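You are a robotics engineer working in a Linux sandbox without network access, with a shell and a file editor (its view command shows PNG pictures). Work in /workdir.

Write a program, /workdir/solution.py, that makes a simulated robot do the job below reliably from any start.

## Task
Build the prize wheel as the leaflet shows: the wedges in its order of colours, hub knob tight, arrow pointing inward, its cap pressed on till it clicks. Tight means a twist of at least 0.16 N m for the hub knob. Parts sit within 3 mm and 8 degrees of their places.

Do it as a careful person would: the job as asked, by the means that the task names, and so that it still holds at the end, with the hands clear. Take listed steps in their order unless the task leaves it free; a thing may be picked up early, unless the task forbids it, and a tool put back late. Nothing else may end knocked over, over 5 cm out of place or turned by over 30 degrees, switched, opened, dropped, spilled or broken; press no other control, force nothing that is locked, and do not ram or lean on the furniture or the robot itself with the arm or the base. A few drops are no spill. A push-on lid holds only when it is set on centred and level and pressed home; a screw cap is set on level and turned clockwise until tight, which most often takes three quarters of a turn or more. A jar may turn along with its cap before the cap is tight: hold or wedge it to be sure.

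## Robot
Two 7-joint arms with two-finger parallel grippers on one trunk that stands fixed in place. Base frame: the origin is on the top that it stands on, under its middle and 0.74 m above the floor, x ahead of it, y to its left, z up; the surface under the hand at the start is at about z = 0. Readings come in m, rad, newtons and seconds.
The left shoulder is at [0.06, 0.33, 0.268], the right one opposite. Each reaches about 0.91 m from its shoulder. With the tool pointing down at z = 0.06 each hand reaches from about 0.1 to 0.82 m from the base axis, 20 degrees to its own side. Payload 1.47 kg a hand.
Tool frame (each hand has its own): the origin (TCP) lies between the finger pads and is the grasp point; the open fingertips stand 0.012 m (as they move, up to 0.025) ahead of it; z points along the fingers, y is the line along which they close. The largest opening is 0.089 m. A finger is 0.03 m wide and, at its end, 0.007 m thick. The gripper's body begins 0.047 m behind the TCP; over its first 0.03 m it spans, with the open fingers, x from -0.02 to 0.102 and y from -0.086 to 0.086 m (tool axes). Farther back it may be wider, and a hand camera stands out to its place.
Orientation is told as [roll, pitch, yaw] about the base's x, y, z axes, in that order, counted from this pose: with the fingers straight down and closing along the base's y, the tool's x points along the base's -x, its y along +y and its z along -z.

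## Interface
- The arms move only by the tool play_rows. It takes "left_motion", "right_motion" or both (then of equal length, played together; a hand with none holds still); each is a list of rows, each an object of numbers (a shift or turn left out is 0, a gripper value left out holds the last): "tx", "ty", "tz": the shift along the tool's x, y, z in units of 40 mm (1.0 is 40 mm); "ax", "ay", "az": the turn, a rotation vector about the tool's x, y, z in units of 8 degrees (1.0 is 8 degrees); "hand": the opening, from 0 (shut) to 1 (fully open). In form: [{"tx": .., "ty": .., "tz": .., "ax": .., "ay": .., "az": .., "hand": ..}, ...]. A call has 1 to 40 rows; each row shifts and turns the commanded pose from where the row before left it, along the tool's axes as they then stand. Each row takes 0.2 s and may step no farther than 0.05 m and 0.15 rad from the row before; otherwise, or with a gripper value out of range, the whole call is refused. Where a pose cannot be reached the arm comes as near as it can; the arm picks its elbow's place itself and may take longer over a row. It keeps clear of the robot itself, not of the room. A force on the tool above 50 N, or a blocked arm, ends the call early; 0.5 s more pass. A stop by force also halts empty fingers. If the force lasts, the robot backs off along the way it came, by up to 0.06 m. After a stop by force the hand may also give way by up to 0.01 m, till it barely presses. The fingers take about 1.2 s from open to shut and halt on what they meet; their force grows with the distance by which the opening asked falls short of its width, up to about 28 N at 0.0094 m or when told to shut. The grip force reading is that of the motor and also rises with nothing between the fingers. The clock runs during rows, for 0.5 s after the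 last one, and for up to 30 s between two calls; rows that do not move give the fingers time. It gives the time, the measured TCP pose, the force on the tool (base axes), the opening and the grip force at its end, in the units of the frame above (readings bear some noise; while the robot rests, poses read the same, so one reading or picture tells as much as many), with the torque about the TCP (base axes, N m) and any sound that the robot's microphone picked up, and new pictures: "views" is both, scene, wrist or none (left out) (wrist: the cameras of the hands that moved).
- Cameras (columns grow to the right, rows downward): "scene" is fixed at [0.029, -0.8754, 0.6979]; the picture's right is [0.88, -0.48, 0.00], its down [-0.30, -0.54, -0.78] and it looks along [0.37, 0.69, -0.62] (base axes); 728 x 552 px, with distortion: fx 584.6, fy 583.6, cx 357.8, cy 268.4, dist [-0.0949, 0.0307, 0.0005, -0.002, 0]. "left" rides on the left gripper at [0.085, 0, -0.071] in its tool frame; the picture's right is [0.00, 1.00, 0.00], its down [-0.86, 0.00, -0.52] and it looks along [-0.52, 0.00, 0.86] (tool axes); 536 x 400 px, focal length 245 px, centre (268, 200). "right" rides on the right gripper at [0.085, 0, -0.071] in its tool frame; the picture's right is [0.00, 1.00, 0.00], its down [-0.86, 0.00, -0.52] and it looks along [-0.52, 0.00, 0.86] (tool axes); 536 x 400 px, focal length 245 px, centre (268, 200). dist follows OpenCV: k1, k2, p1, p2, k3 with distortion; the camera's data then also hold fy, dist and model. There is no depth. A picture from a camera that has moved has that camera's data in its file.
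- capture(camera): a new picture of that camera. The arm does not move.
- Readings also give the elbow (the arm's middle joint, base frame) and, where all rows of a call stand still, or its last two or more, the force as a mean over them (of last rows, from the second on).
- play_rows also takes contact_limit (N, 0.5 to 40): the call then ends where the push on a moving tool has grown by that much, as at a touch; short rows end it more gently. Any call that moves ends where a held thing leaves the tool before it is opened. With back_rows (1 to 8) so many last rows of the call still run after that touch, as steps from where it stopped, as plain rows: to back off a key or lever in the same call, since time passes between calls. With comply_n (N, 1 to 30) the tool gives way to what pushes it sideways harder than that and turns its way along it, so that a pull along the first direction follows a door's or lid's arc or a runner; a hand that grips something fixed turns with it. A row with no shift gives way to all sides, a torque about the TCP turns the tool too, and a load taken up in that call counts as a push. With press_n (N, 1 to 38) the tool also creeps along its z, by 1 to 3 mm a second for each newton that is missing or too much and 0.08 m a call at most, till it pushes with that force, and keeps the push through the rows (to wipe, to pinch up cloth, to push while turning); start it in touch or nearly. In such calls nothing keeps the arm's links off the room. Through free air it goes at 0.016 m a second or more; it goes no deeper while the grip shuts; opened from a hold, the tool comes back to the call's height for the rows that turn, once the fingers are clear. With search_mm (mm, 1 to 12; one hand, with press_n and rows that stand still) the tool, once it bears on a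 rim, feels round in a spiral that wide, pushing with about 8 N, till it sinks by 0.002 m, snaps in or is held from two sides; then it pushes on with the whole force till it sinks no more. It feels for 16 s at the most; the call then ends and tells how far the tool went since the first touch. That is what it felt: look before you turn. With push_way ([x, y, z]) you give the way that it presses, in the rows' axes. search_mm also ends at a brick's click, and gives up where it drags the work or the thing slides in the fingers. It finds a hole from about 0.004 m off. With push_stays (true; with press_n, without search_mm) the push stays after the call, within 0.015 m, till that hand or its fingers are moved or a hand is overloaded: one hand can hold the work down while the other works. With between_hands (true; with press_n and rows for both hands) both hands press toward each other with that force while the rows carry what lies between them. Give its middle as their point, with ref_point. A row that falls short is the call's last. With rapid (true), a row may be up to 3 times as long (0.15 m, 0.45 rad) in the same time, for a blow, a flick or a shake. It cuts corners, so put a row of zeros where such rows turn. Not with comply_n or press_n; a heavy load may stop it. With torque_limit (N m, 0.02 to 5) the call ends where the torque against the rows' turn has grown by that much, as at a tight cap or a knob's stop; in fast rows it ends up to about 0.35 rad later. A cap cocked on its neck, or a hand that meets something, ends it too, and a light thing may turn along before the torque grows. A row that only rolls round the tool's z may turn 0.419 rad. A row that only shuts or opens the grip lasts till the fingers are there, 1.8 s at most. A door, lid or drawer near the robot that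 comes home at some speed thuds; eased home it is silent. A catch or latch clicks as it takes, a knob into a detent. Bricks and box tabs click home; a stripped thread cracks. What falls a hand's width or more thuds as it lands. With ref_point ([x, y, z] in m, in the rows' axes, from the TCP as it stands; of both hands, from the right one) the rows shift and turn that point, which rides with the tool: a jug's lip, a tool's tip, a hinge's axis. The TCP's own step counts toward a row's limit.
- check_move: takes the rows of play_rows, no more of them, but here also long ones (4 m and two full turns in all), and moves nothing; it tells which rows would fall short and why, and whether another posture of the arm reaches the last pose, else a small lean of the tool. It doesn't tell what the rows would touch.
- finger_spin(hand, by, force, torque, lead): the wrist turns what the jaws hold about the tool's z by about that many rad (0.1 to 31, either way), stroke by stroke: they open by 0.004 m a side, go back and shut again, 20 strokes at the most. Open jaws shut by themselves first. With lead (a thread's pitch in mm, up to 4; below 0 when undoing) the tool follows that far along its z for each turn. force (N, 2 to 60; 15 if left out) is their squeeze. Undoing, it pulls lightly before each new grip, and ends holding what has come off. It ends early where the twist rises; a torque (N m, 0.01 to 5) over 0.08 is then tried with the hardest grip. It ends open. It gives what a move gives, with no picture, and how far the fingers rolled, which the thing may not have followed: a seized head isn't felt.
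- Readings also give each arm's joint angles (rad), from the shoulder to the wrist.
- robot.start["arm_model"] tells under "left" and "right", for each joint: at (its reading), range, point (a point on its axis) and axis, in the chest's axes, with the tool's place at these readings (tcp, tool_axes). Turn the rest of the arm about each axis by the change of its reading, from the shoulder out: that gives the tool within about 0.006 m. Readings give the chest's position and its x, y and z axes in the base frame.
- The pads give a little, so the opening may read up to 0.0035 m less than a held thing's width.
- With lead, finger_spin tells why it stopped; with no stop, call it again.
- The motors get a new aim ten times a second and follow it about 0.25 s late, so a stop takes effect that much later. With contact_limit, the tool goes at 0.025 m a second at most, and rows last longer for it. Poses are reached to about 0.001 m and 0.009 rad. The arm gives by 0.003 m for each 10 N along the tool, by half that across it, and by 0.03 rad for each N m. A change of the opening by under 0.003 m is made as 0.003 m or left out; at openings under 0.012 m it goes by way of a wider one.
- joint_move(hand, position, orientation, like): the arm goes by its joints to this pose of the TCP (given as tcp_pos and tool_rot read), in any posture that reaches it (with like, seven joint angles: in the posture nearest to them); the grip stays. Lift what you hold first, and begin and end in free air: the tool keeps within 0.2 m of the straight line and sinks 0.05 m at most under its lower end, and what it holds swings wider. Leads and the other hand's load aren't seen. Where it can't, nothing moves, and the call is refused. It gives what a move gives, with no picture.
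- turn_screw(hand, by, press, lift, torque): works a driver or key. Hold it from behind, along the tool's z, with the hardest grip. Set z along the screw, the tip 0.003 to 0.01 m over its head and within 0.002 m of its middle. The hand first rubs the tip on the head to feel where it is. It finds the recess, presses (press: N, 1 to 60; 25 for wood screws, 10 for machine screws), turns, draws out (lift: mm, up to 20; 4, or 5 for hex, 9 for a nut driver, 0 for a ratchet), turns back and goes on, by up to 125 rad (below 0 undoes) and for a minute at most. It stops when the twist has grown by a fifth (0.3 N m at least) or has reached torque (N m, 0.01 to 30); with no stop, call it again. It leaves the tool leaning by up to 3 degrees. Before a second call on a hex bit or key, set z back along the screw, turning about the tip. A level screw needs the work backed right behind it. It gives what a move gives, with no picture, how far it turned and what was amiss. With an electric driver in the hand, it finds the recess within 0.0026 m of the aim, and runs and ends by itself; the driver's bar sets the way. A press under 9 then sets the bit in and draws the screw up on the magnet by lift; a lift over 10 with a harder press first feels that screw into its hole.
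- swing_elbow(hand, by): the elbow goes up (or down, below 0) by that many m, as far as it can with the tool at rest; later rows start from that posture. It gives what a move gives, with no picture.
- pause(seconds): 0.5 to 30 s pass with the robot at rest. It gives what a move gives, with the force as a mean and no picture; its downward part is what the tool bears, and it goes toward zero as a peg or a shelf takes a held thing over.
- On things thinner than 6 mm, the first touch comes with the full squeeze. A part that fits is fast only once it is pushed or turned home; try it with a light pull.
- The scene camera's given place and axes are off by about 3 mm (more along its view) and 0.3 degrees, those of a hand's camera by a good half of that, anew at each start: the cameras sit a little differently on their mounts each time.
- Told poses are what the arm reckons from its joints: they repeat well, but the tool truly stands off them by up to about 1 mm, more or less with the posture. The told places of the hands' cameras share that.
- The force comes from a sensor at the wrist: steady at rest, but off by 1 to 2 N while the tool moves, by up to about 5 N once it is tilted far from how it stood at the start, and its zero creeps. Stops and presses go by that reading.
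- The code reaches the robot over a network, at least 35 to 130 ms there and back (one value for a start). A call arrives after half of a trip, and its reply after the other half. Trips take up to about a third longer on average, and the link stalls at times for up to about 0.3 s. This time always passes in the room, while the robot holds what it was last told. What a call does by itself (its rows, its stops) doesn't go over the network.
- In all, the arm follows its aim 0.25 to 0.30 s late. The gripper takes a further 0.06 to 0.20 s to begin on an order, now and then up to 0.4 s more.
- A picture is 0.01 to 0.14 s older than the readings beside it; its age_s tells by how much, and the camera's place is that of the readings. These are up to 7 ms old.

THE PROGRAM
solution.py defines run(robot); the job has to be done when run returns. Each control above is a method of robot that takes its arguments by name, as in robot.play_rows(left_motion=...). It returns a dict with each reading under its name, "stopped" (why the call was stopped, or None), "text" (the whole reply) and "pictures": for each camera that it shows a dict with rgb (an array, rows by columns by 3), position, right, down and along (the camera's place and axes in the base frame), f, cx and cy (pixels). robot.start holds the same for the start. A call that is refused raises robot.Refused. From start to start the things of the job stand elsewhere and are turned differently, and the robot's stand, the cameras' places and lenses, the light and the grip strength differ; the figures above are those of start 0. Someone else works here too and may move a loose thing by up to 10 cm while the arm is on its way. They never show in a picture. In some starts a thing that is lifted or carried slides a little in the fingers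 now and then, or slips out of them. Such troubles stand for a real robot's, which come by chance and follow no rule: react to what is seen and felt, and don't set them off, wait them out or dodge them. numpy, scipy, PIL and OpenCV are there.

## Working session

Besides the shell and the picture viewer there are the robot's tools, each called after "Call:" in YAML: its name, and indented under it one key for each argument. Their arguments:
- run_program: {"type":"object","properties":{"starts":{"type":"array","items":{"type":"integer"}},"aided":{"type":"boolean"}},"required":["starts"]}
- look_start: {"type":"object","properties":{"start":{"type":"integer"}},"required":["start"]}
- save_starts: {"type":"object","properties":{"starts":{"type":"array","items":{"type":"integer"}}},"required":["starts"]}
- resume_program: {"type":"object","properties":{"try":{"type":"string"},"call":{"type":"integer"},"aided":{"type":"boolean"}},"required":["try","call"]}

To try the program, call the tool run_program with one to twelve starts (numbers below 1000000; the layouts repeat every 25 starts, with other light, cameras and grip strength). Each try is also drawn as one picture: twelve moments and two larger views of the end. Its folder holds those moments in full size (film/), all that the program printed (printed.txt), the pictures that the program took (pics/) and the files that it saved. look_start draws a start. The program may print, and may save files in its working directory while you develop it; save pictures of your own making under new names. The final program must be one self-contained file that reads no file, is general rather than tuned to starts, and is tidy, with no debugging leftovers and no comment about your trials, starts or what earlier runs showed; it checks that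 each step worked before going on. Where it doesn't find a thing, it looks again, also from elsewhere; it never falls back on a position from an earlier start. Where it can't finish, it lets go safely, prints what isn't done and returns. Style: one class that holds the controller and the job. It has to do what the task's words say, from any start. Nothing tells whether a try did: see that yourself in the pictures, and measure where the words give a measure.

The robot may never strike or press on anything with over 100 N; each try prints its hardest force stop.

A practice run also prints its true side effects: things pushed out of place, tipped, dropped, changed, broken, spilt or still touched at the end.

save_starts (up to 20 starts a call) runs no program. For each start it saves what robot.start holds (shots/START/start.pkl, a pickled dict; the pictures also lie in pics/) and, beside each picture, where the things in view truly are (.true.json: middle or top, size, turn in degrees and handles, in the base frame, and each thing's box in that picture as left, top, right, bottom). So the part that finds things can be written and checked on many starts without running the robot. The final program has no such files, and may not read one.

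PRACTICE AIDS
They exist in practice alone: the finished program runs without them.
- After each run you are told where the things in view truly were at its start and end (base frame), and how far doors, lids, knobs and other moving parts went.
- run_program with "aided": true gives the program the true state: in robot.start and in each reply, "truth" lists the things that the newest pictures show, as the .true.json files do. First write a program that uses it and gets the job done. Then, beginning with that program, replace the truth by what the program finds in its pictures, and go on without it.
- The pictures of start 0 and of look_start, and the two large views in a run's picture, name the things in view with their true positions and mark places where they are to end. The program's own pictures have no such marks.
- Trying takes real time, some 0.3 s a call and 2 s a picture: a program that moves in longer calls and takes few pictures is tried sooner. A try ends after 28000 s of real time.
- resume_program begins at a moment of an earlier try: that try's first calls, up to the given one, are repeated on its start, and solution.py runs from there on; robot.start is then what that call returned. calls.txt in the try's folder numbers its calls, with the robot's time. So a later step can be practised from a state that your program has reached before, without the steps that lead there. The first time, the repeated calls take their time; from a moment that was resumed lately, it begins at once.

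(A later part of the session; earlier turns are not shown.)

```bash
cd /workdir && cat src/job.py | head -520
```

```text
    def loose(self, kind):
        """The loose parts of a kind, the surest first."""
        return sorted((part for part in self.parts if part["kind"] == kind and not part["built"]),
                      key=lambda part: -part["score"])

    def work(self, *kinds):
        """The parts that are built in: all, or those of some kinds."""
        return [part for part in self.parts if part["built"] and part["kind"] in (kinds or SHAPES)]

    def add(self, kind, pose, score=1.0, built=False):
        self.parts.append({"kind": kind, "pose": pose, "score": score, "built": built})

    def forget(self, *parts):
        self.parts = [known for known in self.parts if not any(known is part for part in parts)]

    def wanted(self):
        """The kinds of the parts that are still to be built in, in their order."""
        order = ["bearing", "disc", *self.colours, "ring", "spacer", "knob", *POINTER]
        return order[max(len(self.work()) - 1, 0):]

    def certain(self, part):
        """Whether a part is built in, or was seen clearly and is not one too many of its kind."""
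        clear = [twin for twin in self.loose(part["kind"]) if twin["score"] > SURE]
        return part["built"] or (part["score"] > SURE and len(clear) <= self.wanted().count(part["kind"]))

    def note(self, view, kinds):
        """Bring the list of loose parts up to date with a view."""
        for part in self.work():
            view = without(view, silhouette(SHAPES[part["kind"]][0], part["pose"], view))
        for part in self.parts:
            model = SHAPES[part["kind"]][0]
            if not part["built"] and shown_share(model, part["pose"], view) == 1:
                shape = silhouette(model, part["pose"], view) > 0
                if np.mean((view["off table"][shape] > OFF_TABLE) | (view["light"][shape] < -0.8)) < 0.15:
                    self.forget(part)
        for kind, T, score in sightings(view, dict.fromkeys(kinds), self.on_table):
            new = {"kind": kind, "pose": T}
            rivals = [part for part in self.parts if inside(new, part) or inside(part, new)]
            if score > 0.45 and all(not part["built"] and score > part["score"] for part in rivals):
                self.forget(*rivals)
                self.add(kind, T, score)

    def base_in(self, views):
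        """The base's pose, with the socket in the right corner, if these views show that clearly."""
        found = [(score, T) for view in views for _, T, score in sightings(view, ["base"], self.on_table)]
        if not found:
            return None
        model, T = SHAPES["base"][0], max(found, key=lambda item: item[0])[1]
        T = search(model[:1], T, views, 0.012, np.linspace(-0.1, 0.1, 11))
        T = refine(model[:1], T, views, [0.005, 0.005, 0.0005, FIXED, FIXED, 0.03])[0]
        corners = [T @ frame(yaw=k * np.pi / 2) for k in range(4)]
        votes = np.zeros((4, len(views)))
        for k, j in np.ndindex(votes.shape):
            if in_sight(views[j], apply(corners[k], SOCKET[None, :3, 3]), 0.6)[0]:
                votes[k, j] = refine(model[1:2], corners[k], [views[j]], [0.002, 0.002] + [FIXED] * 4, (3, 2))[1]
        print("socket votes", votes.max(1).round(2).tolist())  #D
        second, first = np.sort(votes.max(1))[-2:]
        return corners[int(votes.max(1).argmax())] if first > max(0.55, second + 0.15) else None

    def find_base(self, near, views):
        """The base's pose, from these views or from further ones round a place."""
        cells = np.c_[np.vstack([circle(0.15, near[:2], 12), circle(0.07, near[:2], 4)]), np.full(16, SOCKET_TOP)]
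        further = chain(self.survey(cells, 0.3), self.survey(cells, 0.2), self.survey(self.work_cells(), 0.3))
        while (base := self.base_in(views)) is None:
            views = views[-5:] + [next(further, None)]
            if views[-1] is None:
                raise RuntimeError("the base is not to be seen")
        return base

    def take_stock(self):
        """Look the table over till the leaflet is read and the parts are found."""
        views, near = self.find_room()
        for hand, view in zip(HANDS, views):
            view["hidden"] |= self.screens(hand, view)
            self.note(view, SHAPES)
        further = self.survey(self.work_cells(), 0.3)
        while not all(sum(part["score"] > SURE for part in self.loose(kind)) > (kind in WEDGES) for kind in SHAPES):
            view = next(further, None)
            if view is None:
                break
            views.append(view)
            self.note(view, SHAPES)
        further = self.survey(apply(self.leaflet, leaflet_points([(-0.12, 0.15)] * 8)), 0.25)
        while (colours := read_colours(views, self.leaflet)) is None:
            views.append(next(further, None))
            if views[-1] is None:
                raise RuntimeError("the leaflet's colours cannot be read")
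        self.colours = colours
        base = self.find_base(near, views)
        print("stock", len(views), self.colours, [(p["kind"], p["pose"][:2, 3].round(3).tolist(), round(float(p["score"]), 2)) for p in self.parts])  #D
        self.forget(*self.loose("base"))
        self.add("base", base, built=True)
        self.last_seen = base[:3, 3]

    def touchdown(self, view, patch):
        """Where the line of sight to a patch first comes close to something that could bear a part."""
        points = unproject(view, middle(patch), np.arange(0.1, 0.012, -0.005))
        return points[np.argmax(gap_to_solids(dots(points)[:, None], self.solids() + [TABLE]) < 0.016)]

    def strays(self, kind, view, near):
        """Unaccounted patches that may be a part of this kind, and their places; the likeliest first."""
        model, colour, _ = SHAPES[kind]
        known, found = np.zeros_like(view["hidden"]), []
        for part in self.parts:
            if self.certain(part):
                solids, usual, _ = SHAPES[part["kind"]]
                thin = [solid for solid in solids if len(solid[1]) and np.ptp(solid[1][:, 0]) < 0.015]
                own = silhouette(solids, part["pose"], view)
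                known[grown(own, -3) > 0] = 0
                known |= grown(own, 3) & grown(colour_mask(view, usual), 1)
                known |= silhouette(thin, part["pose"], view)
        for patch in patches_of(without(view, known), colour):
            spot = self.touchdown(view, patch)
            if self.on_table(spot):
                size = cv2.countNonZero(patch) / max(cv2.countNonZero(silhouette(model, frame(spot), view)), 1)
                if 0.2 < size < 3:
                    found.append((abs(np.log(size)) + norm(spot[:2] - near[:2]) / 0.08, patch, spot))
        return [stray[1:] for stray in sorted(found, key=lambda stray: stray[0])]

    def examine(self, kind, spot):
        """Look at a place from several sides; if a part of this kind lies there in whatever way, note it."""
        views, choices = [], []
        for view in self.circle_round(spot, 0.32 if kind == "disc" else 0.205):
            patches = [patch for patch, there in self.strays(kind, view, spot) if norm((there - spot)[:2]) < 0.06]
            print("   strays", len(LOG) - 1, len(patches))  #D
            if patches:
                views.append(view)
                choices.append(patches[:3])
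            elif not views:
                return
        if len(views) > 1:
            T, support = any_pose(kind, views, choices, spot)
            print("   examined", kind, round(support, 2), vec(T), round(np.degrees(np.arccos(T[2, 2]))))  #D
            for view in views: show(view, SHAPES[kind][0], T, "any")  #D
            corners = apply(T, corners_of(SHAPES[kind][0]))
            gap = gap_to_solids(dots([*corners, corners.mean(0)])[None], self.solids() + [TABLE])[0]
            if support > SURE - 0.04 and corners[:, 2].min() > -0.005 and gap < 0.008:
                self.forget(*(part for part in self.parts
                              if not self.certain(part) and norm((part["pose"] - T)[:2, 3]) < 0.08))
                self.add(kind, frame([*T[:2, 3], 0], yaw_of(T)) if stands(T) else T, 2.0)
                self.astray = False

    def find(self, kind):
        """A loose part of this kind; one that is astray or not known is looked for nearby and then everywhere."""
        cells, examined = self.work_cells(), []
        close = cells[norm(cells[:, :2] - self.last_seen[:2], axis=1) < 0.13]

        def missing():
            return self.astray or not any(part["score"] > SURE for part in self.loose(kind))

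        further = chain(self.survey(close, 0.25), self.survey(cells, 0.3), self.survey(cells, 0.18))
        while missing() and (view := next(further, None)):
            if not self.astray:
                self.note(view, self.wanted())
            print("   looked for", kind, len(LOG) - 1, [round(p["score"], 2) for p in self.loose(kind)], [s[1][:2].round(3).tolist() for s in self.strays(kind, view, self.last_seen)])  #D
            for _, spot in self.strays(kind, view, self.last_seen)[:3]:
                if missing() and sum(norm(spot - before) < 0.04 for before in examined) < 2:
                    examined.append(spot)
                    self.examine(kind, spot)
            dev_lost(self, kind)  #D
        self.astray = False
        if not self.loose(kind):
            raise RuntimeError(f"the {kind} is not to be found")
        return self.loose(kind)[0]

    # The wheel as far as it is built

    def work_model(self, parts, T):
        """All that is built as one model in frame T; only these parts keep their edges, the rest just hide them."""
        solids = [(part, *solid) for part in self.work()
                  for solid in placed(SHAPES[part["kind"]][0], inv(T) @ part["pose"])]
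        model = []
        for part, edges, corners in solids:
            top = corners[:, 2].max() if len(corners) else edges[:, 2].max() + 0.001
            edges = edges if any(part is wanted for wanted in parts) else edges[:0]
            for another, _, around in solids:
                if another is not part and len(around):
                    edges = edges[~encloses(around, edges[:, :3], 0.0002)]
            model.append((top, edges, corners))
        return [solid[1:] for solid in sorted(model, key=lambda solid: solid[0])]

    def shift(self, parts, change):
        for part in parts:
            part["pose"] = change @ part["pose"]

    def sight(self, view):
        """Fit the wheel, or the base while it has none, to a view and move the rest along; tells if it was seen."""
        wheel = self.work("disc", *WEDGES, "ring", "spacer", "knob")
        stand = self.work("base", "bearing", *POINTER)
        old = (wheel or stand)[0]["pose"]
        model = self.work_model(wheel or stand[:1], old)
        T = frame([*old[:2, 3], SEATS["disc"][1] if wheel else 0], yaw_of(old))
        T = search(model, T, [view], 0.003, np.linspace(-0.39, 0.39, 65) if wheel else np.linspace(-0.03, 0.03, 7))
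        T, support = refine(model, T, [view], [0.002, 0.002, 0.0004, 0.001, 0.001, 0.02], (3, 2, 2))
        print("   sight", "disc" if wheel else "base", round(support, 2), vec(inv(old) @ T), round(T[2, 3] * 1e3, 1))  #D
        show(view, model, T, "disc" if wheel else "base")  #D
        if support > FAIR:
            self.shift(wheel or stand, T @ inv(old))
            if wheel:
                self.shift(stand, frame([*(T - stand[0]["pose"])[:2, 3], 0]))
                self.count_pockets(view)
        return support > FAIR

    def sight_socket(self, view):
        """Fit the socket and what stands in it to a view, and move all that is built along."""
        old = self.seats("post")[0]
        model = [(edges[norm(edges[:, :2], axis=1) < 0.02], corners)
                 for edges, corners in self.work_model(self.work("base", *POINTER), old)]
        T, support = locate(model, old, view, 0.005, [0.001, 0.001, 0.0004])
        print("   socket", round(support, 2), vec(inv(old) @ T), len(visible_edges(model, T, view)))  #D
        show(view, model, T, "socket")  #D
        if support > FAIR:
            if not self.work("post"):
                base = self.work("base")[0]
                base["pose"] = base["pose"] @ frame(yaw=-(inv(old) @ T)[1, 3] / norm(SOCKET[:3, 3]))
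            self.shift(self.work(), frame([*(T - self.seats("post")[0])[:2, 3], 0]))

    def shows(self, part, view):
        """Whether a view shows a part that was built in at its place."""
        model, colour = self.work_model([part], part["pose"]), SHAPES[part["kind"]][1]
        T, support = locate(model, part["pose"], view, 0.002, [0.001] * 3)
        shape = silhouette(SHAPES[part["kind"]][0], T, view)
        tinted = cv2.countNonZero(shape & colour_mask(view, colour)) / max(cv2.countNonZero(shape), 1)
        print("   shows", part["kind"], round(support, 2), round(tinted, 2), vec(inv(part["pose"]) @ T), len(visible_edges(model, T, view)))  #D
        show(view, model, T, "shows")  #D
        return support > FAIR and (tinted > FAIR or colour == "white")

    def count_pockets(self, view):
        """Should the wheel have spun by whole pockets, tell by how many from the colours of its wedges."""
        disc = self.work("disc")[0]["pose"]
        spins = [disc @ frame(yaw=k * np.pi / 4) @ inv(disc) for k in range(8)]
        spots = [(x, y * (PEG_RADIUS + x), 0.008) for x in (-0.045, -0.03, -0.015) for y in (-0.25, 0.25)]
        votes = 0.7 * np.eye(8)[0]
        for part in self.work(*WEDGES):
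            mask = colour_mask(view, part["kind"])
            votes += [sample(mask, project(view, apply(spin @ part["pose"], spots))).mean() for spin in spins]
        if votes.argmax(): print("   SPUN", votes)  #D
        self.shift(self.work("disc", *WEDGES), spins[int(votes.argmax())])

    def refind_work(self):
        """Look for the base anew, and take what is built on it along."""
        old = self.work("base")[0]["pose"]
        self.shift(self.work(), self.find_base(old[:3, 3], []) @ inv(old))

    def seats(self, kind):
        """The poses in which the next part of a kind would sit right."""
        anchor, level, _, _ = SEATS[kind]
        T = self.work(anchor)[0]["pose"] @ frame([0, 0, level - (SEATS[anchor][1] if anchor in SEATS else 0)])
        if kind in WEDGES:
            return np.array([T @ frame(yaw=-len(self.work(*WEDGES)) * np.pi / 4) @ frame([PEG_RADIUS, 0, 0])])
        T = T @ SOCKET if kind == "post" else T @ frame(yaw=0.75 * np.pi) if kind == "disc" else T
        return np.array([T @ frame(yaw=yaw) for yaw in np.arange(0, 6.28, SHAPES[kind][2] or np.pi / 8)])

    # Planning how a part gets there

    def efforts(self, hand, poses, opening, lift, but=None):
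        """The strain of coming down on each of these tool poses from a height, and the postures up there."""
        distinct, back = np.unique(poses.reshape(-1, 16).round(5) + 0.0, axis=0, return_inverse=True)
        low = distinct.reshape(-1, 4, 4)
        q, costs = self.postures(hand, np.vstack([low, raised(low, lift)]), opening, but, count=48)
        back = back.reshape(poses.shape[:-2])
        return costs.reshape(2, -1).max(0)[back], q[len(low):][back]

    def grips(self, part, leans):
        """Yield the ways to grip a loose part with these leans: hand, grasps, their strains, postures above."""
        kind = part["kind"]
        for hand, lean, endwise in product(HANDS, leans, {False, kind == "arrow"}):
            poses = grasps(kind, lean, endwise)
            costs, q = self.efforts(hand, part["pose"] @ poses, span(kind, poses[0]) + 0.022, 0.05, part)
            usable = ranked(costs)
            if len(usable):
                costs += lean_cost(poses) + 0.1 * np.abs(q - self.joints(hand)).max(1) + endwise
                yield hand, poses[usable], costs[usable], q[usable]

    def seating(self, hand, kind, poses, but=None):
        """For grasps of a part: the least strain of seating it, counting a poor view."""
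        seats, width = self.seats(kind), GRIPS[kind][0]
        if span(kind, poses[0]) != width:
            return np.full(len(poses), np.inf)
        costs = self.efforts(hand, seats[None] @ poses[:, None], width + 0.01, 0.04, but)[0].min(1)
        if kind in WEDGES:
            aside = np.abs(np.arctan2(poses[:, 0, 1], poses[:, 1, 1]))
            costs += np.where(aside < 1.2, 1.5 * aside ** 2, np.inf)
        return np.where(poses[:, 2, 2] < (-0.999 if kind == "knob" else -0.9), costs, np.inf)

    def free_spots(self, kind, but=None):
        """Poses on the table where a part could be laid down, with room for the fingers."""
        size = norm(corners_of(SHAPES[kind][0])[:, :2], axis=1).max()
        cells = self.work_cells()
        local = apply(inv(self.leaflet), cells)
        cells = cells[(np.abs(local[:, 1]) < 0.56 - size) & (local[:, 0] > -0.5 + size) & (cells[:, 0] > 0.08 + size)]
        balls = np.c_[cells[:, :2], np.full((len(cells), 2), [0.004, max(size + 0.012, 0.055)])][:, None]
        free = gap_to_solids(balls, self.solids(but) + self.fixtures("left") + self.fixtures("right")) > 0
        return np.array([frame(cell) for cell in cells[free]]).reshape(-1, 4, 4)

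    def stopovers(self, kind, but=None):
        """Free poses on the table, and the strain of taking a part from there to its seat."""
        spots, grips = self.free_spots(kind, but), np.vstack([grasps(kind, lean) for lean in (0, 0.2, -0.2, -0.35)])
        poses = (spots[:, None] @ np.array([frame(yaw=k * np.pi / 4) for k in range(8)])).reshape(-1, 4, 4)
        costs = np.full(len(poses), 20.0)
        for hand in HANDS if len(poses) else ():
            onward = self.seating(hand, kind, grips, but) + lean_cost(grips)
            lifting = self.efforts(hand, poses @ grips[onward.argmin()], GRIPS[kind][0] + 0.022, 0.08, but)[0]
            distance = norm(poses[:, :2, 3] - self.seats(kind)[0, :2, 3], axis=1)
            costs = np.minimum(costs, lifting + onward.min() + distance)
        return poses, costs

    def plans(self, part):
        """Ways to take up a part, the easiest first: cost, hand, grasp, and whether it can then be seated."""
        kind, found, stops = part["kind"], [], None
        for leans in ((0,), (0.2, -0.2, 0.4, -0.35), (0.6, 0.8, 1.0)):
            options = list(self.grips(part, leans))
            for hand, poses, costs, _ in options:
                costs = costs + self.seating(hand, kind, poses, part)
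                found += [(costs[k], hand, poses[k], True) for k in ranked(costs)[:3]]
            for hand, poses, costs, _ in sorted(options, key=lambda option: option[2].min()):
                for k in ranked(costs)[:2]:
                    if costs[k] + STOPOVER < min([plan[0] for plan in found] + [np.inf]):
                        spots, onward = stops = stops or self.stopovers(kind, part)
                        if len(spots):
                            there = self.efforts(hand, spots @ poses[k], span(kind, poses[k]) + 0.012, 0.08, part)[0]
                            found.append((costs[k] + STOPOVER + (there + onward).min(), hand, poses[k], False))
            found = sorted((plan for plan in found if np.isfinite(plan[0])), key=lambda plan: plan[0])
            if found and found[0][0] < 2:
                break
        return found

    def approach(self, hand, goal, lifts, opening, but=None):
        """Travel to a place straight above a tool pose, as high as the first lift that works."""
        low, cost = self.postures(hand, goal[None], opening, but, count=180)
        for lift in lifts if np.isfinite(cost[0]) else ():
            high, cost = self.postures(hand, raised(goal, lift)[None], self.opening(hand), near=low[0], count=180)
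            if np.isfinite(cost[0]) and self.travel(hand, high[0], low[0]):
                return self.reaches(hand, goal)
            if self.held[hand] and not self.holding(hand):
                break
        return False

    # Handling a part

    def holding(self, hand):
        """Whether the fingers still hold their part."""
        if self.held[hand] and "left the tool" in (self.state["stopped"] or ""):
            self.play(hand, [{}] * 5)
        if self.held[hand] and self.opening(hand) < 0.005:
            print("   LOST", self.held[hand]["kind"], vec(self.tool(hand)), self.sounds)  #D
            self.last_seen, self.astray, self.held[hand] = self.tool(hand)[:3, 3], True, None
            self.rise(hand, 0.04, step=0.01)
            self.grip(hand, WIDEST)
        return self.held[hand] is not None

    def load(self, hand):
        """The pose of the part in a hand."""
        return self.tool(hand) @ self.held[hand]["pose"]

    def pick(self, part, hand, grasp):
        """From above a part: find it again, grip it and lift it. Tells whether the hand has it."""
        kind, width, height = part["kind"], span(part["kind"], grasp), GRIPS[part["kind"]][1]
        model, _, period = SHAPES[kind]
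        first, start = self.look(hand), self.tool(hand)
        T, support = recognise(kind, part["pose"], first)
        print("   seen", round(support, 2), vec(inv(part["pose"]) @ T))  #D
        show(first, model, T, "seen " + kind)  #D
        self.last_seen = part["pose"][:3, 3]
        if support < 0.55:
            self.forget(part)
            self.note(without(first, self.screens(hand, first)), self.wanted())
            return False
        part["pose"] = T
        over = corners_of(model)[:, 2].max() - height + 0.01
        self.move(hand, raised(T @ grasp, over), 0.02, min(width + 0.024, WIDEST))
        stopped = self.move(hand, T @ grasp, 0.005, contact_limit=5, views="wrist")
        second = self.view(hand)
        spread = [0.003, 0.003, 0.0003, FIXED, FIXED, 0.05 if period else FIXED]
        T = refine(model, search(model, T, [first, second], 0.006), [first, second], spread, (3, 2, 2))[0]
        support = refine(model, T, [second], [FIXED] * 6, (2,))[1]
        print("   at grasp", round(support, 2), vec(T), vec(inv(T @ grasp) @ self.tool(hand)), stopped[:50])  #D
        if not stopped and support > 0.25 and self.take(hand, part, T, grasp, width):
            self.rise(hand, (start - self.tool(hand))[2, 3], step=0.02)
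            return self.holding(hand)
        self.move(hand, start, 0.02)
        self.grip(hand, WIDEST)
        return False

    def take(self, hand, part, T, grasp, width):
        """Shut the fingers on a part at pose T; they open again unless they feel its width."""
        opening = self.opening(hand)
        self.settle(hand, T @ grasp, 0.0008)
        if norm((T @ grasp - self.tool(hand))[:3, 3]) > 0.003:
            return False
        self.grip(hand, 0)
        if abs(self.opening(hand) - width) > 0.003:
            print("   WIDTH", self.opening(hand))  #D
            self.grip(hand, opening)
            return False
        pose = inv(self.tool(hand)) @ T
        pose[1, 3] = inv(grasp)[1, 3]
        self.held[hand] = {"kind": part["kind"], "pose": pose}
        self.forget(part)
        return True

    def rescue(self, part):
        """Take up a part that lies tumbled or askew, and lay it down as nearly upright as can be."""
        options = []
        for width, poses in pinches(part["kind"]):
            opening, goals = min(width + 0.016, WIDEST), part["pose"] @ poses
            gaps = gap_to_solids(carried(goals, hand_balls(width)), [TABLE])
            usable = (goals[:, 2, 2] < -0.75) & (np.abs(goals[:, 2, 1]) < 0.5) & (gaps > 0.0005)
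            poses, goals, askew = poses[usable], goals[usable], np.abs(excess_lean(poses[usable]))
            for hand in HANDS if len(poses) else ():
                costs = (self.efforts(hand, goals, opening, 0.06)[0] + 6 * askew + 3 * (askew > 0.05)
                         + (lean_cost(goals) + lean_cost(poses)) / 10 + 3 * np.abs(goals[:, 2, 1]))
                options += [(costs[k], hand, poses[k], width, opening) for k in ranked(costs)[:4]]
        for cost, hand, grasp, width, opening in sorted(options, key=lambda option: option[0]):
            goal = part["pose"] @ grasp
            print(f"t={self.state['t']} c{len(LOG)} rescue", hand, round(cost, 2), width, vec(grasp)[:3], goal[2, :3], grasp[2, :3], excess_lean(grasp))  #D
            if self.approach(hand, goal, (0.08, 0.06), opening):
                break
        else:
            raise RuntimeError(f"the {part['kind']} lies where it cannot be gripped")
        self.last_seen, self.astray = goal[:3, 3], True
        self.move(hand, raised(goal, 0.04), 0.02, opening)
        stopped = self.move(hand, goal, 0.005, contact_limit=5, views="wrist")
        if not stopped and self.take(hand, part, part["pose"], grasp, width):
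            if self.rise(hand, 0.03, step=0.005, contact_limit=15) and self.holding(hand):
                self.release(hand)
            elif self.holding(hand):
                self.rise(hand, max(0.03, CARRY_HEIGHT + 0.02 - self.load(hand)[2, 3]), step=0.02)
                return self.put_down(hand)
        self.forget(part)
        self.withdraw(hand)

    def in_hand(self, hand, view):
        """Measure where the part sits in the fingers; gives the view without it."""
        held = self.held[hand]
        model, before = SHAPES[held["kind"]][0], view["tool"] @ held["pose"]
        T, support = held_pose(held["kind"], before, view)
        print("   in hand", round(support, 2), vec(inv(before) @ T), self.opening(hand), "SLID" * bool(norm((T - before)[:3, 3]) > 0.0012 or T[:3, 2] @ before[:3, 2] < 0.999))  #D
        show(view, model, T, held["kind"])  #D
        held["pose"] = inv(view["tool"]) @ T
        return without(view, silhouette(model, T, view))

    def carry(self, hand, poses, costs, height):
        """Take the held part to a height above the easiest of these poses; tells which one that is."""
        goals, opening = poses @ inv(self.held[hand]["pose"]), self.opening(hand) + 0.01
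        lift = height - poses[0, 2, 3]
        strains, q = self.efforts(hand, goals, opening, lift)
        costs = costs + strains + 0.15 * np.abs(q - self.joints(hand)).max(1)
        for k in ranked(costs)[:6]:
            arrived = self.approach(hand, goals[k], (lift, lift + 0.04), opening)
            if not self.holding(hand):
                return None
            if arrived:
                return k
        return None

    def release(self, hand):
        self.held[hand] = None
        self.grip(hand, self.opening(hand) + 0.012)

    def withdraw(self, hand):
        """Rise from a part that was let go, open the hand, and look."""
        goal = raised(self.tool(hand), max(0.045, 0.14 - self.tool(hand)[2, 3]))
        for _ in range(3):
            if not self.play(hand, self.rows(hand, goal, 0.015) + [{"hand": 1.0}, {}, {}, {}], views="wrist"):
                break
        return self.view(hand)

    def put_down(self, hand):
        """Lay the held part on a free spot from which it is easily taken to its seat."""
        kind = self.held[hand]["kind"]
        spots, costs = self.stopovers(kind)
        spots = spots @ resting(kind, inv(self.held[hand]["pose"]), self.opening(hand))
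        for _ in range(3):
            k = self.carry(hand, spots, costs, CARRY_HEIGHT) if len(spots) and self.holding(hand) else None
            if k is None:
                break
            if not self.astray:
                self.in_hand(hand, self.look(hand))
            goal = spots[k] @ inv(self.held[hand]["pose"])
            self.move(hand, raised(goal, 0.035), 0.015)
            if not self.move(hand, raised(goal, 0.005), 0.005, contact_limit=5, views="wrist"):
                self.move(hand, raised(goal, -0.006), 0.0015, contact_limit=3)
            if not self.holding(hand):
                return
            print("   put down", vec(self.load(hand)), vec(spots[k]), len(LOG))  #D
            if (self.load(hand) - spots[k])[2, 3] < 0.005:
                self.last_seen = self.load(hand)[:3, 3]
                if not self.astray:
                    self.add(kind, frame([*self.last_seen[:2], 0], yaw_of(self.load(hand))))
                self.release(hand)
                self.withdraw(hand)
                return
            self.rise(hand, CARRY_HEIGHT, step=0.015)
            costs[norm(spots[:, :2, 3] - spots[k, :2, 3], axis=1) < 0.1] = np.inf
        if self.holding(hand):
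            self.rise(hand, -self.load(hand)[2, 3], step=0.005, contact_limit=3)
            self.last_seen, self.astray = self.load(hand)[:3, 3], True
            self.release(hand)
            self.withdraw(hand)

    def insert(self, hand, way):
        """From above its seat, lower the held part in; gives how high it then stands, if it went in."""
        kind = self.held[hand]["kind"]
        anchor, level, mouth, clear = SEATS[kind]
        hover = clear - level + 0.003

        def goal(height):
            return raised(self.seats(kind)[way], height) @ inv(self.held[hand]["pose"])

        def standing():
            return (self.load(hand) - self.seats(kind)[way])[2, 3]

        # What goes on the post hides it unless the hand stands aside.
        self.move(hand, self.tool(hand) @ frame(np.multiply([-0.01, 0.022, 0], anchor == "post")), views="wrist")
        view = self.in_hand(hand, self.view(hand))
        if kind != "disc" and not self.sight(view):
            return None
        if kind in POINTER:
```

```bash
cd /workdir && sed -n 520,760p src/job.py
```

```text
        if kind in POINTER:
            self.sight_socket(view)
        self.move(hand, goal(hover + 0.008), 0.015)
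        self.move(hand, goal(hover), 0.004, contact_limit=5, views="wrist")
        for attempt, probe in enumerate(PROBES):
            if not self.holding(hand):
                return None
            if attempt < 2:
                view = self.in_hand(hand, self.view(hand))
                if kind not in POINTER + ("disc",):
                    self.sight(view)
            aside = frame([*(self.tool(hand)[:2, :2] @ probe), 0])
            self.settle(hand, aside @ goal(min(standing(), hover)))
            self.rise(hand, -standing() - 0.004, step=0.002, contact_limit=3 if kind in WEDGES else 5)
            if not self.holding(hand):
                return None
            print("   lower", attempt, vec(inv(self.seats(kind)[way]) @ self.load(hand)), self.state[hand + "_force"], self.state[hand + "_torque"], (self.state["stopped"] or "FREE")[:16])  #D
            if kind == "knob" and self.catch_thread(hand):
                return standing()
            if kind not in WEDGES + ("knob",) and 0.0015 < standing() < clear - level + 0.001:
                self.rise(hand, -standing() - 0.004, step=0.002, contact_limit=11, views="wrist")
                if not self.holding(hand):
                    return None
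                self.in_hand(hand, self.view(hand))
                print("   firmly", vec(inv(self.seats(kind)[way]) @ self.load(hand)), self.state[hand + "_force"], self.sounds)  #D
            if kind != "knob" and standing() < mouth - level - 0.0035:
                return standing()
            self.rise(hand, 0.003 if attempt else hover - standing(), step=0.004, views="none" if attempt else "wrist")
        return None

    def catch_thread(self, hand):
        """Start the knob on its stud, and tell by a light pull whether the thread has caught."""
        room = self.state[hand + " joints allow a turn about the tool's z of"]
        steps = int(min(max(room) - 0.2, 3.2) / np.radians(16))
        self.play(hand, [{}] * 2 + [{"az": 2.0}] * steps, press_n=4, torque_limit=0.15)
        if not self.holding(hand):
            return False
        print("   turned", room, vec(self.load(hand)), self.state[hand + "_force"], self.state["stopped"])  #D
        self.rise(hand, 0.002)
        slack = self.state[hand + "_force"][2]
        caught = "force" in self.rise(hand, 0.006, step=0.001, contact_limit=3)
        print("   pulled", caught, slack, vec(self.load(hand)), self.state[hand + "_force"], self.state["stopped"])  #D
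        return caught

    def tighten(self, hand):
        """Screw the knob down till it takes the torque."""
        for _ in range(5):
            self.state = self.robot.finger_spin(hand=hand, by=25, force=25, torque=KNOB_TORQUE, lead=1.25)
            print("   spin", self.state["t"], vec(self.load(hand)), self.opening(hand), words(self.state))  #D
            if "rose to the torque" in (self.state["stopped"] or ""):
                return True
        return False

    def push_home(self, hand, kind, seat, standing):
        """Push a part down with the fingertips, upright if the arm can; tells whether it went home."""
        (opening, top), axes = PUSHES[kind], self.tool(hand)[:3, :3]
        upright = turn(Z, np.arctan2(-axes[0, 1], axes[1, 1])) @ DOWN
        home = frame(seat[:3, 3] + (top + fingertip(opening)) * Z, axes=upright)
        q, cost = self.postures(hand, raised(home, 0.03)[None], opening, near=self.joints(hand), count=180)
        if not np.isfinite(cost[0]) or np.abs(q[0] - self.joints(hand)).max() > 1.0:
            lowest = [-0.014 * np.clip(np.round(axes[2, 0] / 0.2), -1, 1), 0, fingertip(opening)]
            home = frame(seat[:3, 3] + top * Z - axes @ lowest, axes=axes)
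        self.rise(hand, top - GRIPS[kind][1] + 0.012, step=0.01)
        self.grip(hand, opening)
        for _ in range(3):
            self.move(hand, raised(home, standing + 0.008), 0.005, contact_limit=5)
            self.settle(hand, raised(home, standing + 0.008), 0.0006)
            standing += 0.008
            for _ in range(25):
                before, limit = standing, float(np.clip(HARDEST_PUSH - self.state[hand + "_force"][2], 3, 40))
                stroke = 0.012 if standing > 0.008 else 0.005
                stopped = self.move(hand, raised(home, standing - stroke), 0.004, contact_limit=limit)
                standing = (self.tool(hand) - home)[2, 3]
                print("   push", ((self.tool(hand) - home)[:3, 3] * 1e3).round(1), round(home[2, 2], 2), self.state[hand + "_force"], self.opening(hand), stopped[30:60], self.sounds)  #D
                if standing < -0.003:
                    return False
                if "snap" in self.sounds if kind == "cap" else before - 0.0007 < standing < 0.0015:
                    return True
                if "force" in stopped:
                    break
            if standing < 0.003 and kind != "cap":
                return True
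        return False

    def seat(self, hand):
        """Take the held part to its seat and leave it there; tells whether it sits right."""
        kind = self.held[hand]["kind"]
        height = max(CARRY_HEIGHT, SEATS[kind][3] + 0.02)
        way = self.carry(hand, self.seats(kind), 0, height)
        self.sounds = ""
        standing = None if way is None else self.insert(hand, way)
        if standing is None:
            if way is not None and self.holding(hand):
                dev_stop("not inserted")  #D
                self.rise(hand, height - self.load(hand)[2, 3], step=0.01)
                self.refind_work()
            if self.holding(hand):
                self.put_down(hand)
            return False
        seat = self.seats(kind)[way if kind in ("bearing", "cap") else 0]
        sits = self.tighten(hand) if kind == "knob" else True
        self.release(hand)
        if "snap" not in self.sounds if kind == "cap" else kind in PUSHES and standing > 0.0015:
            sits = self.push_home(hand, kind, seat, standing)
        self.add(kind, seat, built=True)
        view = self.withdraw(hand)
        if kind not in POINTER:
            self.sight(view)
        views = chain([view], self.circle_round(seat[:3, 3]))
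        if not (sits and any(self.shows(self.parts[-1], seen) for seen in views)):
            dev_stop("not seated")  #D
            self.forget(self.parts[-1])
            self.last_seen, self.astray = seat[:3, 3], True
        return not self.astray

    # The job

    def fetch(self, kind, tried):
        """Pick up a part of this kind, in a way not tried yet if there is one; gives the hand, if it can be seated."""
        for part in self.loose(kind):
            lift, plans = max(CARRY_HEIGHT - part["pose"][2, 3], 0.05), self.plans(part)
            plans.sort(key=lambda plan: plan[0] + sum(np.allclose(part["pose"] @ plan[2], T, atol=0.02) for T in tried))
            for cost, hand, grasp, direct in plans[:16]:
                print(f"t={self.state['t']} c{len(LOG)}", kind, hand, round(cost, 2), "direct" if direct else "RELAY", "lean", round(np.arcsin(grasp[2, 0]), 2), "yaw", round(np.arctan2(grasp[0, 1], grasp[1, 1]), 2))  #D
                if kind == "disc" and direct:
                    self.scout(hand, grasp)
                if self.approach(hand, part["pose"] @ grasp, (lift, 0.07, 0.05), span(kind, grasp) + 0.022, part):
                    tried.append(part["pose"] @ grasp)
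                    if self.pick(part, hand, grasp):
                        return hand if direct else self.put_down(hand)
                    return None
        return self.rescue(self.loose(kind)[0])

    def adopt(self, part):
        """Count a part that fell into its seat as built in, unless it has yet to be tightened or pressed on."""
        kind, seats = part["kind"], self.seats(part["kind"])
        errors = inv(seats) @ part["pose"]
        aligned = errors[:, 0, 0].max() > 0.995 or not SHAPES[kind][2]
        if kind not in ("knob", "cap") and norm(errors[0, :3, 3]) < 0.0022 and errors[0, 2, 2] > 0.997 and aligned:
            part.update(pose=seats[0], built=True)
        return part["built"]

    def fit(self, kind):
        """Fetch a part of this kind and build it in, starting over after each setback."""
        tried = []
        for _ in range(12):
            part = self.find(kind)
            if self.adopt(part):
                print("ADOPTED", kind)  #D
                dev_done(self)  #D
                return
            if not stands(part["pose"]):
                self.rescue(part)
            elif (hand := self.fetch(kind, tried)) and self.seat(hand):
                dev_done(self)  #D
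                return
        raise RuntimeError(f"the {kind} could not be fitted")

    def scout(self, hand, grasp):
        """Sight the axle with the hand that is to bring the disc, which will hide it."""
        goals = self.seats("disc") @ grasp
        for _ in range(2):
            for k in ranked(self.efforts(hand, goals, WIDEST, 0.08)[0])[:4]:
                if self.approach(hand, raised(goals[k], 0.05), (0.03,), WIDEST):
                    if self.sight(self.look(hand)):
                        return
                    break
            self.refind_work()
            goals = self.seats("disc") @ grasp

    def post_lean(self, view):
        """The turn about its socket by which a view shows the capped post to lean; None if that is slight."""
        cap = self.work("cap")[0]
        if not self.sight(view):
            return None
        model, pivot = self.work_model([cap], cap["pose"]), frame([*cap["pose"][:2, 3], 0.03])
        T, support = locate(model, cap["pose"], view, 0.004, [0.002, 0.002, FIXED])
        aside = (T - cap["pose"])[:3, 3]
        print("   LEAN", round(support, 2), (aside @ self.seats("post")[0, :3, :3] * 1e3).round(1))  #D
        if support < FAIR or norm(aside) < 0.0017:
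            return None
        return pivot @ frame(axes=turn(np.cross(Z, aside), 1 / 0.06)) @ inv(pivot)

    def straighten(self):
        """The post has play in its socket: where it leans, take it by its cap and set it upright."""
        cap, opening = self.work("cap")[0], GRIPS["cap"][0] + 0.02
        for hand, poses, _, _ in sorted(self.grips(cap, (0, 0.2, -0.2)), key=lambda option: option[2].min()):
            if self.approach(hand, cap["pose"] @ poses[0], (0.045,), opening, cap):
                break
        else:
            return
        view = self.look(hand)
        for _ in range(3):
            lean = self.post_lean(view)
            if lean is None:
                return
            upright = raised(cap["pose"] @ poses[0], 0.002)
            self.move(hand, raised(lean @ upright, 0.02), 0.015, opening)
            if not self.move(hand, lean @ upright, 0.005, contact_limit=5):
                self.settle(hand, lean @ upright)
                self.grip(hand, 0)
                self.move(hand, upright, 0.001, contact_limit=10)
                self.release(hand)
            view = self.withdraw(hand)

    def stand_clear(self):
        """Take both hands up from the work, and lay down what one of them still holds."""
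        for hand in HANDS:
            height = 0.2 - self.tool(hand)[2, 3]
            stuck = height > 0 and self.rise(hand, height, step=0.01, contact_limit=10)
            if self.holding(hand) and stuck:
                self.release(hand)
                self.withdraw(hand)
            elif self.holding(hand):
                self.put_down(hand)

    def build(self):
        """Do the job; where it cannot be finished, stand clear and tell what is not done."""
        try:
            self.take_stock()
            for kind in self.wanted():
                self.fit(kind)
            self.straighten()
            print("The prize wheel is built.")
        except Exception as trouble:
            traceback.print_exc(file=sys.stdout)  #D
            print(f"Stopped, because {trouble}. Not fitted: {', '.join(self.wanted())}.")
        self.stand_clear()


def run(robot):
    PrizeWheel(robot).build()
```

```bash
cd /workdir && cat src/head.py src/parts.py
```

```text
"""Builds the prize wheel with two arms, guided by the cameras on the hands."""
import heapq
from itertools import chain, product

import cv2
import numpy as np
from numpy.linalg import inv, norm
from scipy.spatial.transform import Rotation

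X, Y, Z = np.eye(3)
HANDS = ("left", "right")
DOWN = np.diag([-1.0, 1.0, -1.0])
LENS = np.array([[0, -0.85588, -0.51718, 0.085], [1, 0, 0, 0], [0, -0.51718, 0.85588, -0.071], [0, 0, 0, 1]])
WIDEST = 0.0888
CARRY_HEIGHT = 0.095
JOINT_ROOM = np.array([0.4, 0.4, 0.4, 0.16, 0.4, 0.4, 0.4])
FAINT_EDGE = 2.0
FIXED = 1e-4
FAIR, SURE = 0.4, 0.62
LEANS = (-0.4, 1.15)
STOPOVER = 2.0
KNOB_TORQUE = 0.24
HARDEST_PUSH = 44
OPPONENT_COLOURS = np.array([[0.33, 0.9, -0.45], [0.34, -0.9, -0.45], [0.33, 0, 0.9]], np.float32)
OFF_TABLE = 0.075
TABLE_TINT = np.array([-0.12, -0.08])

# Colours as ranges of hue (degrees), saturation and log brightness against the table.
COLOURS = {
    "blue": ((86, 140), (0.15, 9), (-9, 9)),
    "purple": ((45, 88), (0.18, 9), (-9, 9)),
    "red": ((-30, 20), (0.25, 9), (-9, 9)),
    "orange": ((-72, -32), (0.38, 9), (-9, 9)),
    "wood": ((-85, -35), (0.13, 0.6), (-9, 9)),
    "yellow": ((-100, -66), (0.25, 9), (-9, 9)),
    "brass": ((-105, -50), (0.12, 9), (-9, 9)),
    "teal": ((150, 195), (0.18, 9), (-9, 9)),
    "white": ((0, 360), (0, 0.09), (-0.6, 9)),
    "steel": ((0, 360), (0, 0.25), (-9, 9)),
    "black": ((0, 360), (0, 0.2), (-9, -0.3)),
    "print": ((0, 360), (0.2, 9), (-9, 9)),
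}


# The kit

def washer(outer, inner, low, high):
    return [prism(circle(outer), low, high, holes=[circle(inner, count=24)])]


def base_model():
    socket = prism(square(0.025, SOCKET[:2, 3], np.pi / 4), BASE_TOP, SOCKET_TOP, 0.0017, foot=False,
                   holes=[square(0.0168, SOCKET[:2, 3], np.pi / 4)])
    return [prism(square(0.24), 0, BASE_TOP, 0.007), socket,
            prism(circle(0.006, count=24), 0.03, 0.0715, foot=False),
            prism(circle(0.004, count=24), 0.0715, STUD_TOP, foot=False)]


def disc_model():
    ribs = [line(spoke @ [0.022, side * 0.00125, 0.0113], spoke @ [0.097, side * 0.00125, 0.0113],
                 spoke @ Y * side, Z, 0.006)
            for spoke in turn(Z, (np.arange(8) + 0.5) * np.pi / 4) for side in (1, -1)]
    return [prism(circle(0.1078, count=96), 0, 0.012, 0.01, holes=[circle(0.1026, count=96)]),
            (np.vstack(ribs), np.zeros((0, 3))),
            prism(circle(0.017), 0.01, 0.03, foot=False, holes=[circle(0.0062, count=24)])]


def wedge_model():
    """A wedge, with its origin under the peg and its x pointing away from the wheel's middle."""
    arc = np.linspace(-1, 1, 13) * (np.pi / 8 - np.arcsin(0.0022 / 0.101))
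    outline = np.vstack([[0.0205, -0.0061], np.c_[np.cos(arc), np.sin(arc)] * 0.1009, [0.0205, 0.0061]])
    return [prism(outline - [PEG_RADIUS, 0], 0.0008, 0.0076, 0.0023),
            prism(circle(0.006, count=24), 0.008, 0.0241, foot=False)]


def arrow_model():
    """The arrow, with its origin under the hole and its x toward the tip."""
    half = np.array([[-0.01, -0.01], [0.0095, -0.01], [0.05, -0.001]])
    return [prism(np.vstack([half, half[::-1] * [1, -1]]), 0, 0.01, 0.0017, holes=[square(0.0096)])]


def finger_model():
    """Edges of the fully open fingers in the tool's frame."""
    tip, edges = fingertip(WIDEST), []
    for ends in ([[0.011, 0, -0.00135], [-0.011, 0, -0.00135]], [[-0.0146, 0, -0.004], [-0.0146, 0, -0.03]],
                 [[0.0135, 0.002, 0], [0.0135, 0.0055, 0]], [[0.015, 0.00734, -0.002], [0.015, 0.00734, -0.012]],
                 [[0.015, 0.00826, -0.017], [0.015, 0.00826, -0.035]]):
        edges += [line(*(np.add(ends, [0, WIDEST / 2, tip]) * [1, side, 1]), Z, -Z, 0.0008) for side in (1, -1)]
    return [(np.vstack(edges), np.zeros((0, 3)))]


def grasps(kind, lean, endwise=False):
    """Poses of the tool, in a part's frame, that grip it with this lean; the arrow may be taken by its ends."""
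    width, height, period = GRIPS[kind]
    width, origin = (ENDS[kind][0], frame([ENDS[kind][1][0], 0, 0], np.pi / 2)) if endwise else (width, np.eye(4))
    offset = 0.007 * np.clip(lean / 0.2, -1, 1)
    grasp = (frame([0, 0, height + (0.015 - abs(offset)) * np.sin(abs(lean))], axes=DOWN @ turn(Y, lean))
             @ frame([offset, 0, -fingertip(width)]))
    return np.array([origin @ frame(yaw=yaw) @ grasp for yaw in np.arange(0, 6.28, period or np.pi / 8)])


def pinches(kind):
    """Yield a part's width and the poses of the tool, in its frame, that grip it so from whatever side."""
    width, height, period = GRIPS[kind]
    ways = [(width, [0, 0, height + 0.004], np.arange(0, 6.28, period or np.pi / 8))]
    if kind in ENDS:
        ways.append((*ENDS[kind], (np.pi / 2, -np.pi / 2)))
    for width, point, yaws in ways:
        choices = product(yaws, np.arange(32) * np.pi / 16, (0, -0.007, 0.007), (0.005, 0.001))
        yield width, np.array([frame(point, yaw) @ frame(axes=DOWN @ turn(Y, lean))
                               @ frame([aside, 0, depth - fingertip(width)]) for yaw, lean, aside, depth in choices])


def excess_lean(poses):
    """By how much these tool poses lean farther, about their closing line, than the hand can at the table."""
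    lean = np.arctan2(poses[..., 2, 0], -poses[..., 2, 2])
    lean = wrap(lean - np.mean(LEANS)) + np.mean(LEANS)
    return lean - np.clip(lean, *LEANS)


def resting(kind, grasp, opening):
    """The pose in which a grasp lays a part on the table: as nearly upright as the hand can lean."""
    T = frame(axes=turn(grasp[:3, 1], -excess_lean(grasp)))
    balls = carried((T @ grasp)[None], hand_balls(opening, apply(inv(grasp), corners_of(SHAPES[kind][0]))))[0]
    return raised(T, -(balls[:, 2] - balls[:, 3]).min())


def stands(T):
    """Whether a part at this pose stands on the table the right way up."""
    return abs(T[2, 3]) < 0.003 and T[2, 2] > 0.99


def span(kind, grasp):
    """A part's width between the fingers in a grasp."""
    return (ENDS if kind == "arrow" and abs(grasp[0, 1]) > 0.7 else GRIPS)[kind][0]


def lean_cost(poses):
    """How much these tool poses are disliked for not standing upright."""
    lean = np.arccos(np.clip(-poses[:, 2, 2], -1, 1))
    return 8 * lean ** 2 + 2 * lean


def leaflet_points(spots):
    """Points on the leaning leaflet, from metres to the left of its middle and shares of its height."""
    left, share = np.moveaxis(np.asarray(spots, float), -1, 0)
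    return np.stack([0.15 * share, left, 0.003 + 0.262 * share], -1)


def leaflet_model():
    corners = leaflet_points([(0.21, 0), (-0.21, 0), (-0.21, 1), (0.21, 1)])
    edges = [line(a, b, Z, -Z, 0.009) for a, b in zip(corners, np.roll(corners, -1, axis=0))]
    return [(np.vstack(edges), np.vstack([corners, corners * [1.3, 1, 0]]))]


BASE_TOP, SOCKET_TOP, STUD_TOP, PEG_RADIUS = 0.018, 0.04, 0.083, 0.0878
SOCKET = frame([0.1, 0.1, 0], -0.75 * np.pi)
WEDGES = ("red", "purple", "yellow", "teal")
POINTER = ("post", "arrow", "cap")
REVERSIBLE = ("bearing", "ring", "spacer", "arrow")

# For each kind of part: its model, its colour, and the turn after which it looks the same.
SHAPES = {
    "base": (base_model(), "blue", np.pi / 2),
    "bearing": (washer(0.0189, 0.007, 0.0007, 0.0116), "steel", 0),
    "disc": (disc_model(), "wood", np.pi / 4),
    **{colour: (wedge_model(), colour, 2 * np.pi) for colour in WEDGES},
    "ring": (washer(0.029, 0.0175, 0.0015, 0.0108), "white", 0),
    "spacer": (washer(0.021, 0.0064, 0.001, 0.0095), "brass", 0),
    "knob": ([prism(circle(0.012), 0, 0.0135, bores=[circle(0.0048, count=24)]), prism(circle(0.0175), 0.0135, 0.0237)],
             "black", 0),
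    "post": ([prism(square(0.016), 0, 0.0515, 0.0017), prism(square(0.008), 0.0515, 0.073, 0.0013, foot=False)],
             "wood", np.pi / 2),
    "arrow": (arrow_model(), "orange", 2 * np.pi),
    "cap": ([prism(square(0.02), 0.0004, 0.015, 0.0013, crisp=False, bores=[square(0.0098)])], "white", np.pi / 2),
}

# For each kind of part: its width between the fingers, how high the fingertips stand, and the turn between grips.
GRIPS = {
    "bearing": (0.038, 0.0025, 0), "disc": (0.034, 0.0145, 0), **dict.fromkeys(WEDGES, (0.012, 0.011, 0)),
    "ring": (0.058, 0.0022, 0), "spacer": (0.042, 0.0022, 0), "knob": (0.035, 0.012, 0),
    "post": (0.016, 0.032, np.pi / 2), "arrow": (0.02, 0.0022, np.pi), "cap": (0.02, 0.004, np.pi / 2),
}

# For the kinds that can also be gripped by their ends: their length and their middle.
ENDS = {"arrow": (0.06, (0.02, 0, 0.005)), **dict.fromkeys(WEDGES, (0.0804, (-0.027, 0, 0.004)))}

# For each kind of part: the part that it goes on, and the heights above the table of its seat,
# of the mouth where the fit gets close, and of what it has to clear on the way there.
SEATS = {
    "bearing": ("base", 0.02, 0.0765, STUD_TOP), "disc": ("base", 0.032, 0.0715, STUD_TOP),
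    **dict.fromkeys(WEDGES, ("disc", 0.038, 0.0435, 0.046)), "ring": ("disc", 0.046, 0.062, STUD_TOP),
    "spacer": ("disc", 0.062, 0.0715, STUD_TOP), "knob": ("disc", 0.0735, STUD_TOP, STUD_TOP),
    "post": ("base", 0.02, SOCKET_TOP, SOCKET_TOP), "arrow": ("post", 0.0715, 0.093, 0.093),
    "cap": ("post", 0.0815, 0.093, 0.093),
}

# For each kind that the fingertips may push home: the opening for that, and the height of the face pushed.
PUSHES = {"bearing": (0.026, 0.012), "disc": (0.022, 0.03), "ring": (0.042, 0.012), "spacer": (0.024, 0.01),
          "post": (0.0, 0.073), "arrow": (0.013, 0.01), "cap": (0.0, 0.016)}

# Shifts (along the fingers' width, along their closing line) that are tried when a part will not go in.
PROBES = np.array([(0, 0), (0, 0), (0.8, 0), (-0.8, 0), (0, 0.7), (0, -0.7), (1.6, 0), (-1.6, 0),
                   (0.9, 0.9), (-0.9, -0.9), (0.9, -0.9), (-0.9, 0.9), (2.4, 0), (-2.4, 0)]) / 1000
LEAFLET, FINGERS = leaflet_model(), finger_model()
TABLE = np.array([[0, 0, 1.0, 0]])

# In the leaflet's frame: where the kit is laid out, and the wall and the room kept for the neighbours' things.
WORK_AREA = np.array([[-0.62, -0.61], [0.19, 0.66]])
SURROUNDINGS = [box((0.21, -3, -1), (2, 3, 3)), box((-0.7, -3, -1), (0.21, -0.68, 0.11)),
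                box((-0.02, -3, -1), (0.21, -0.75, 0.28)), box((-0.02, 0.72, -1), (0.21, 3, 0.28))]
```

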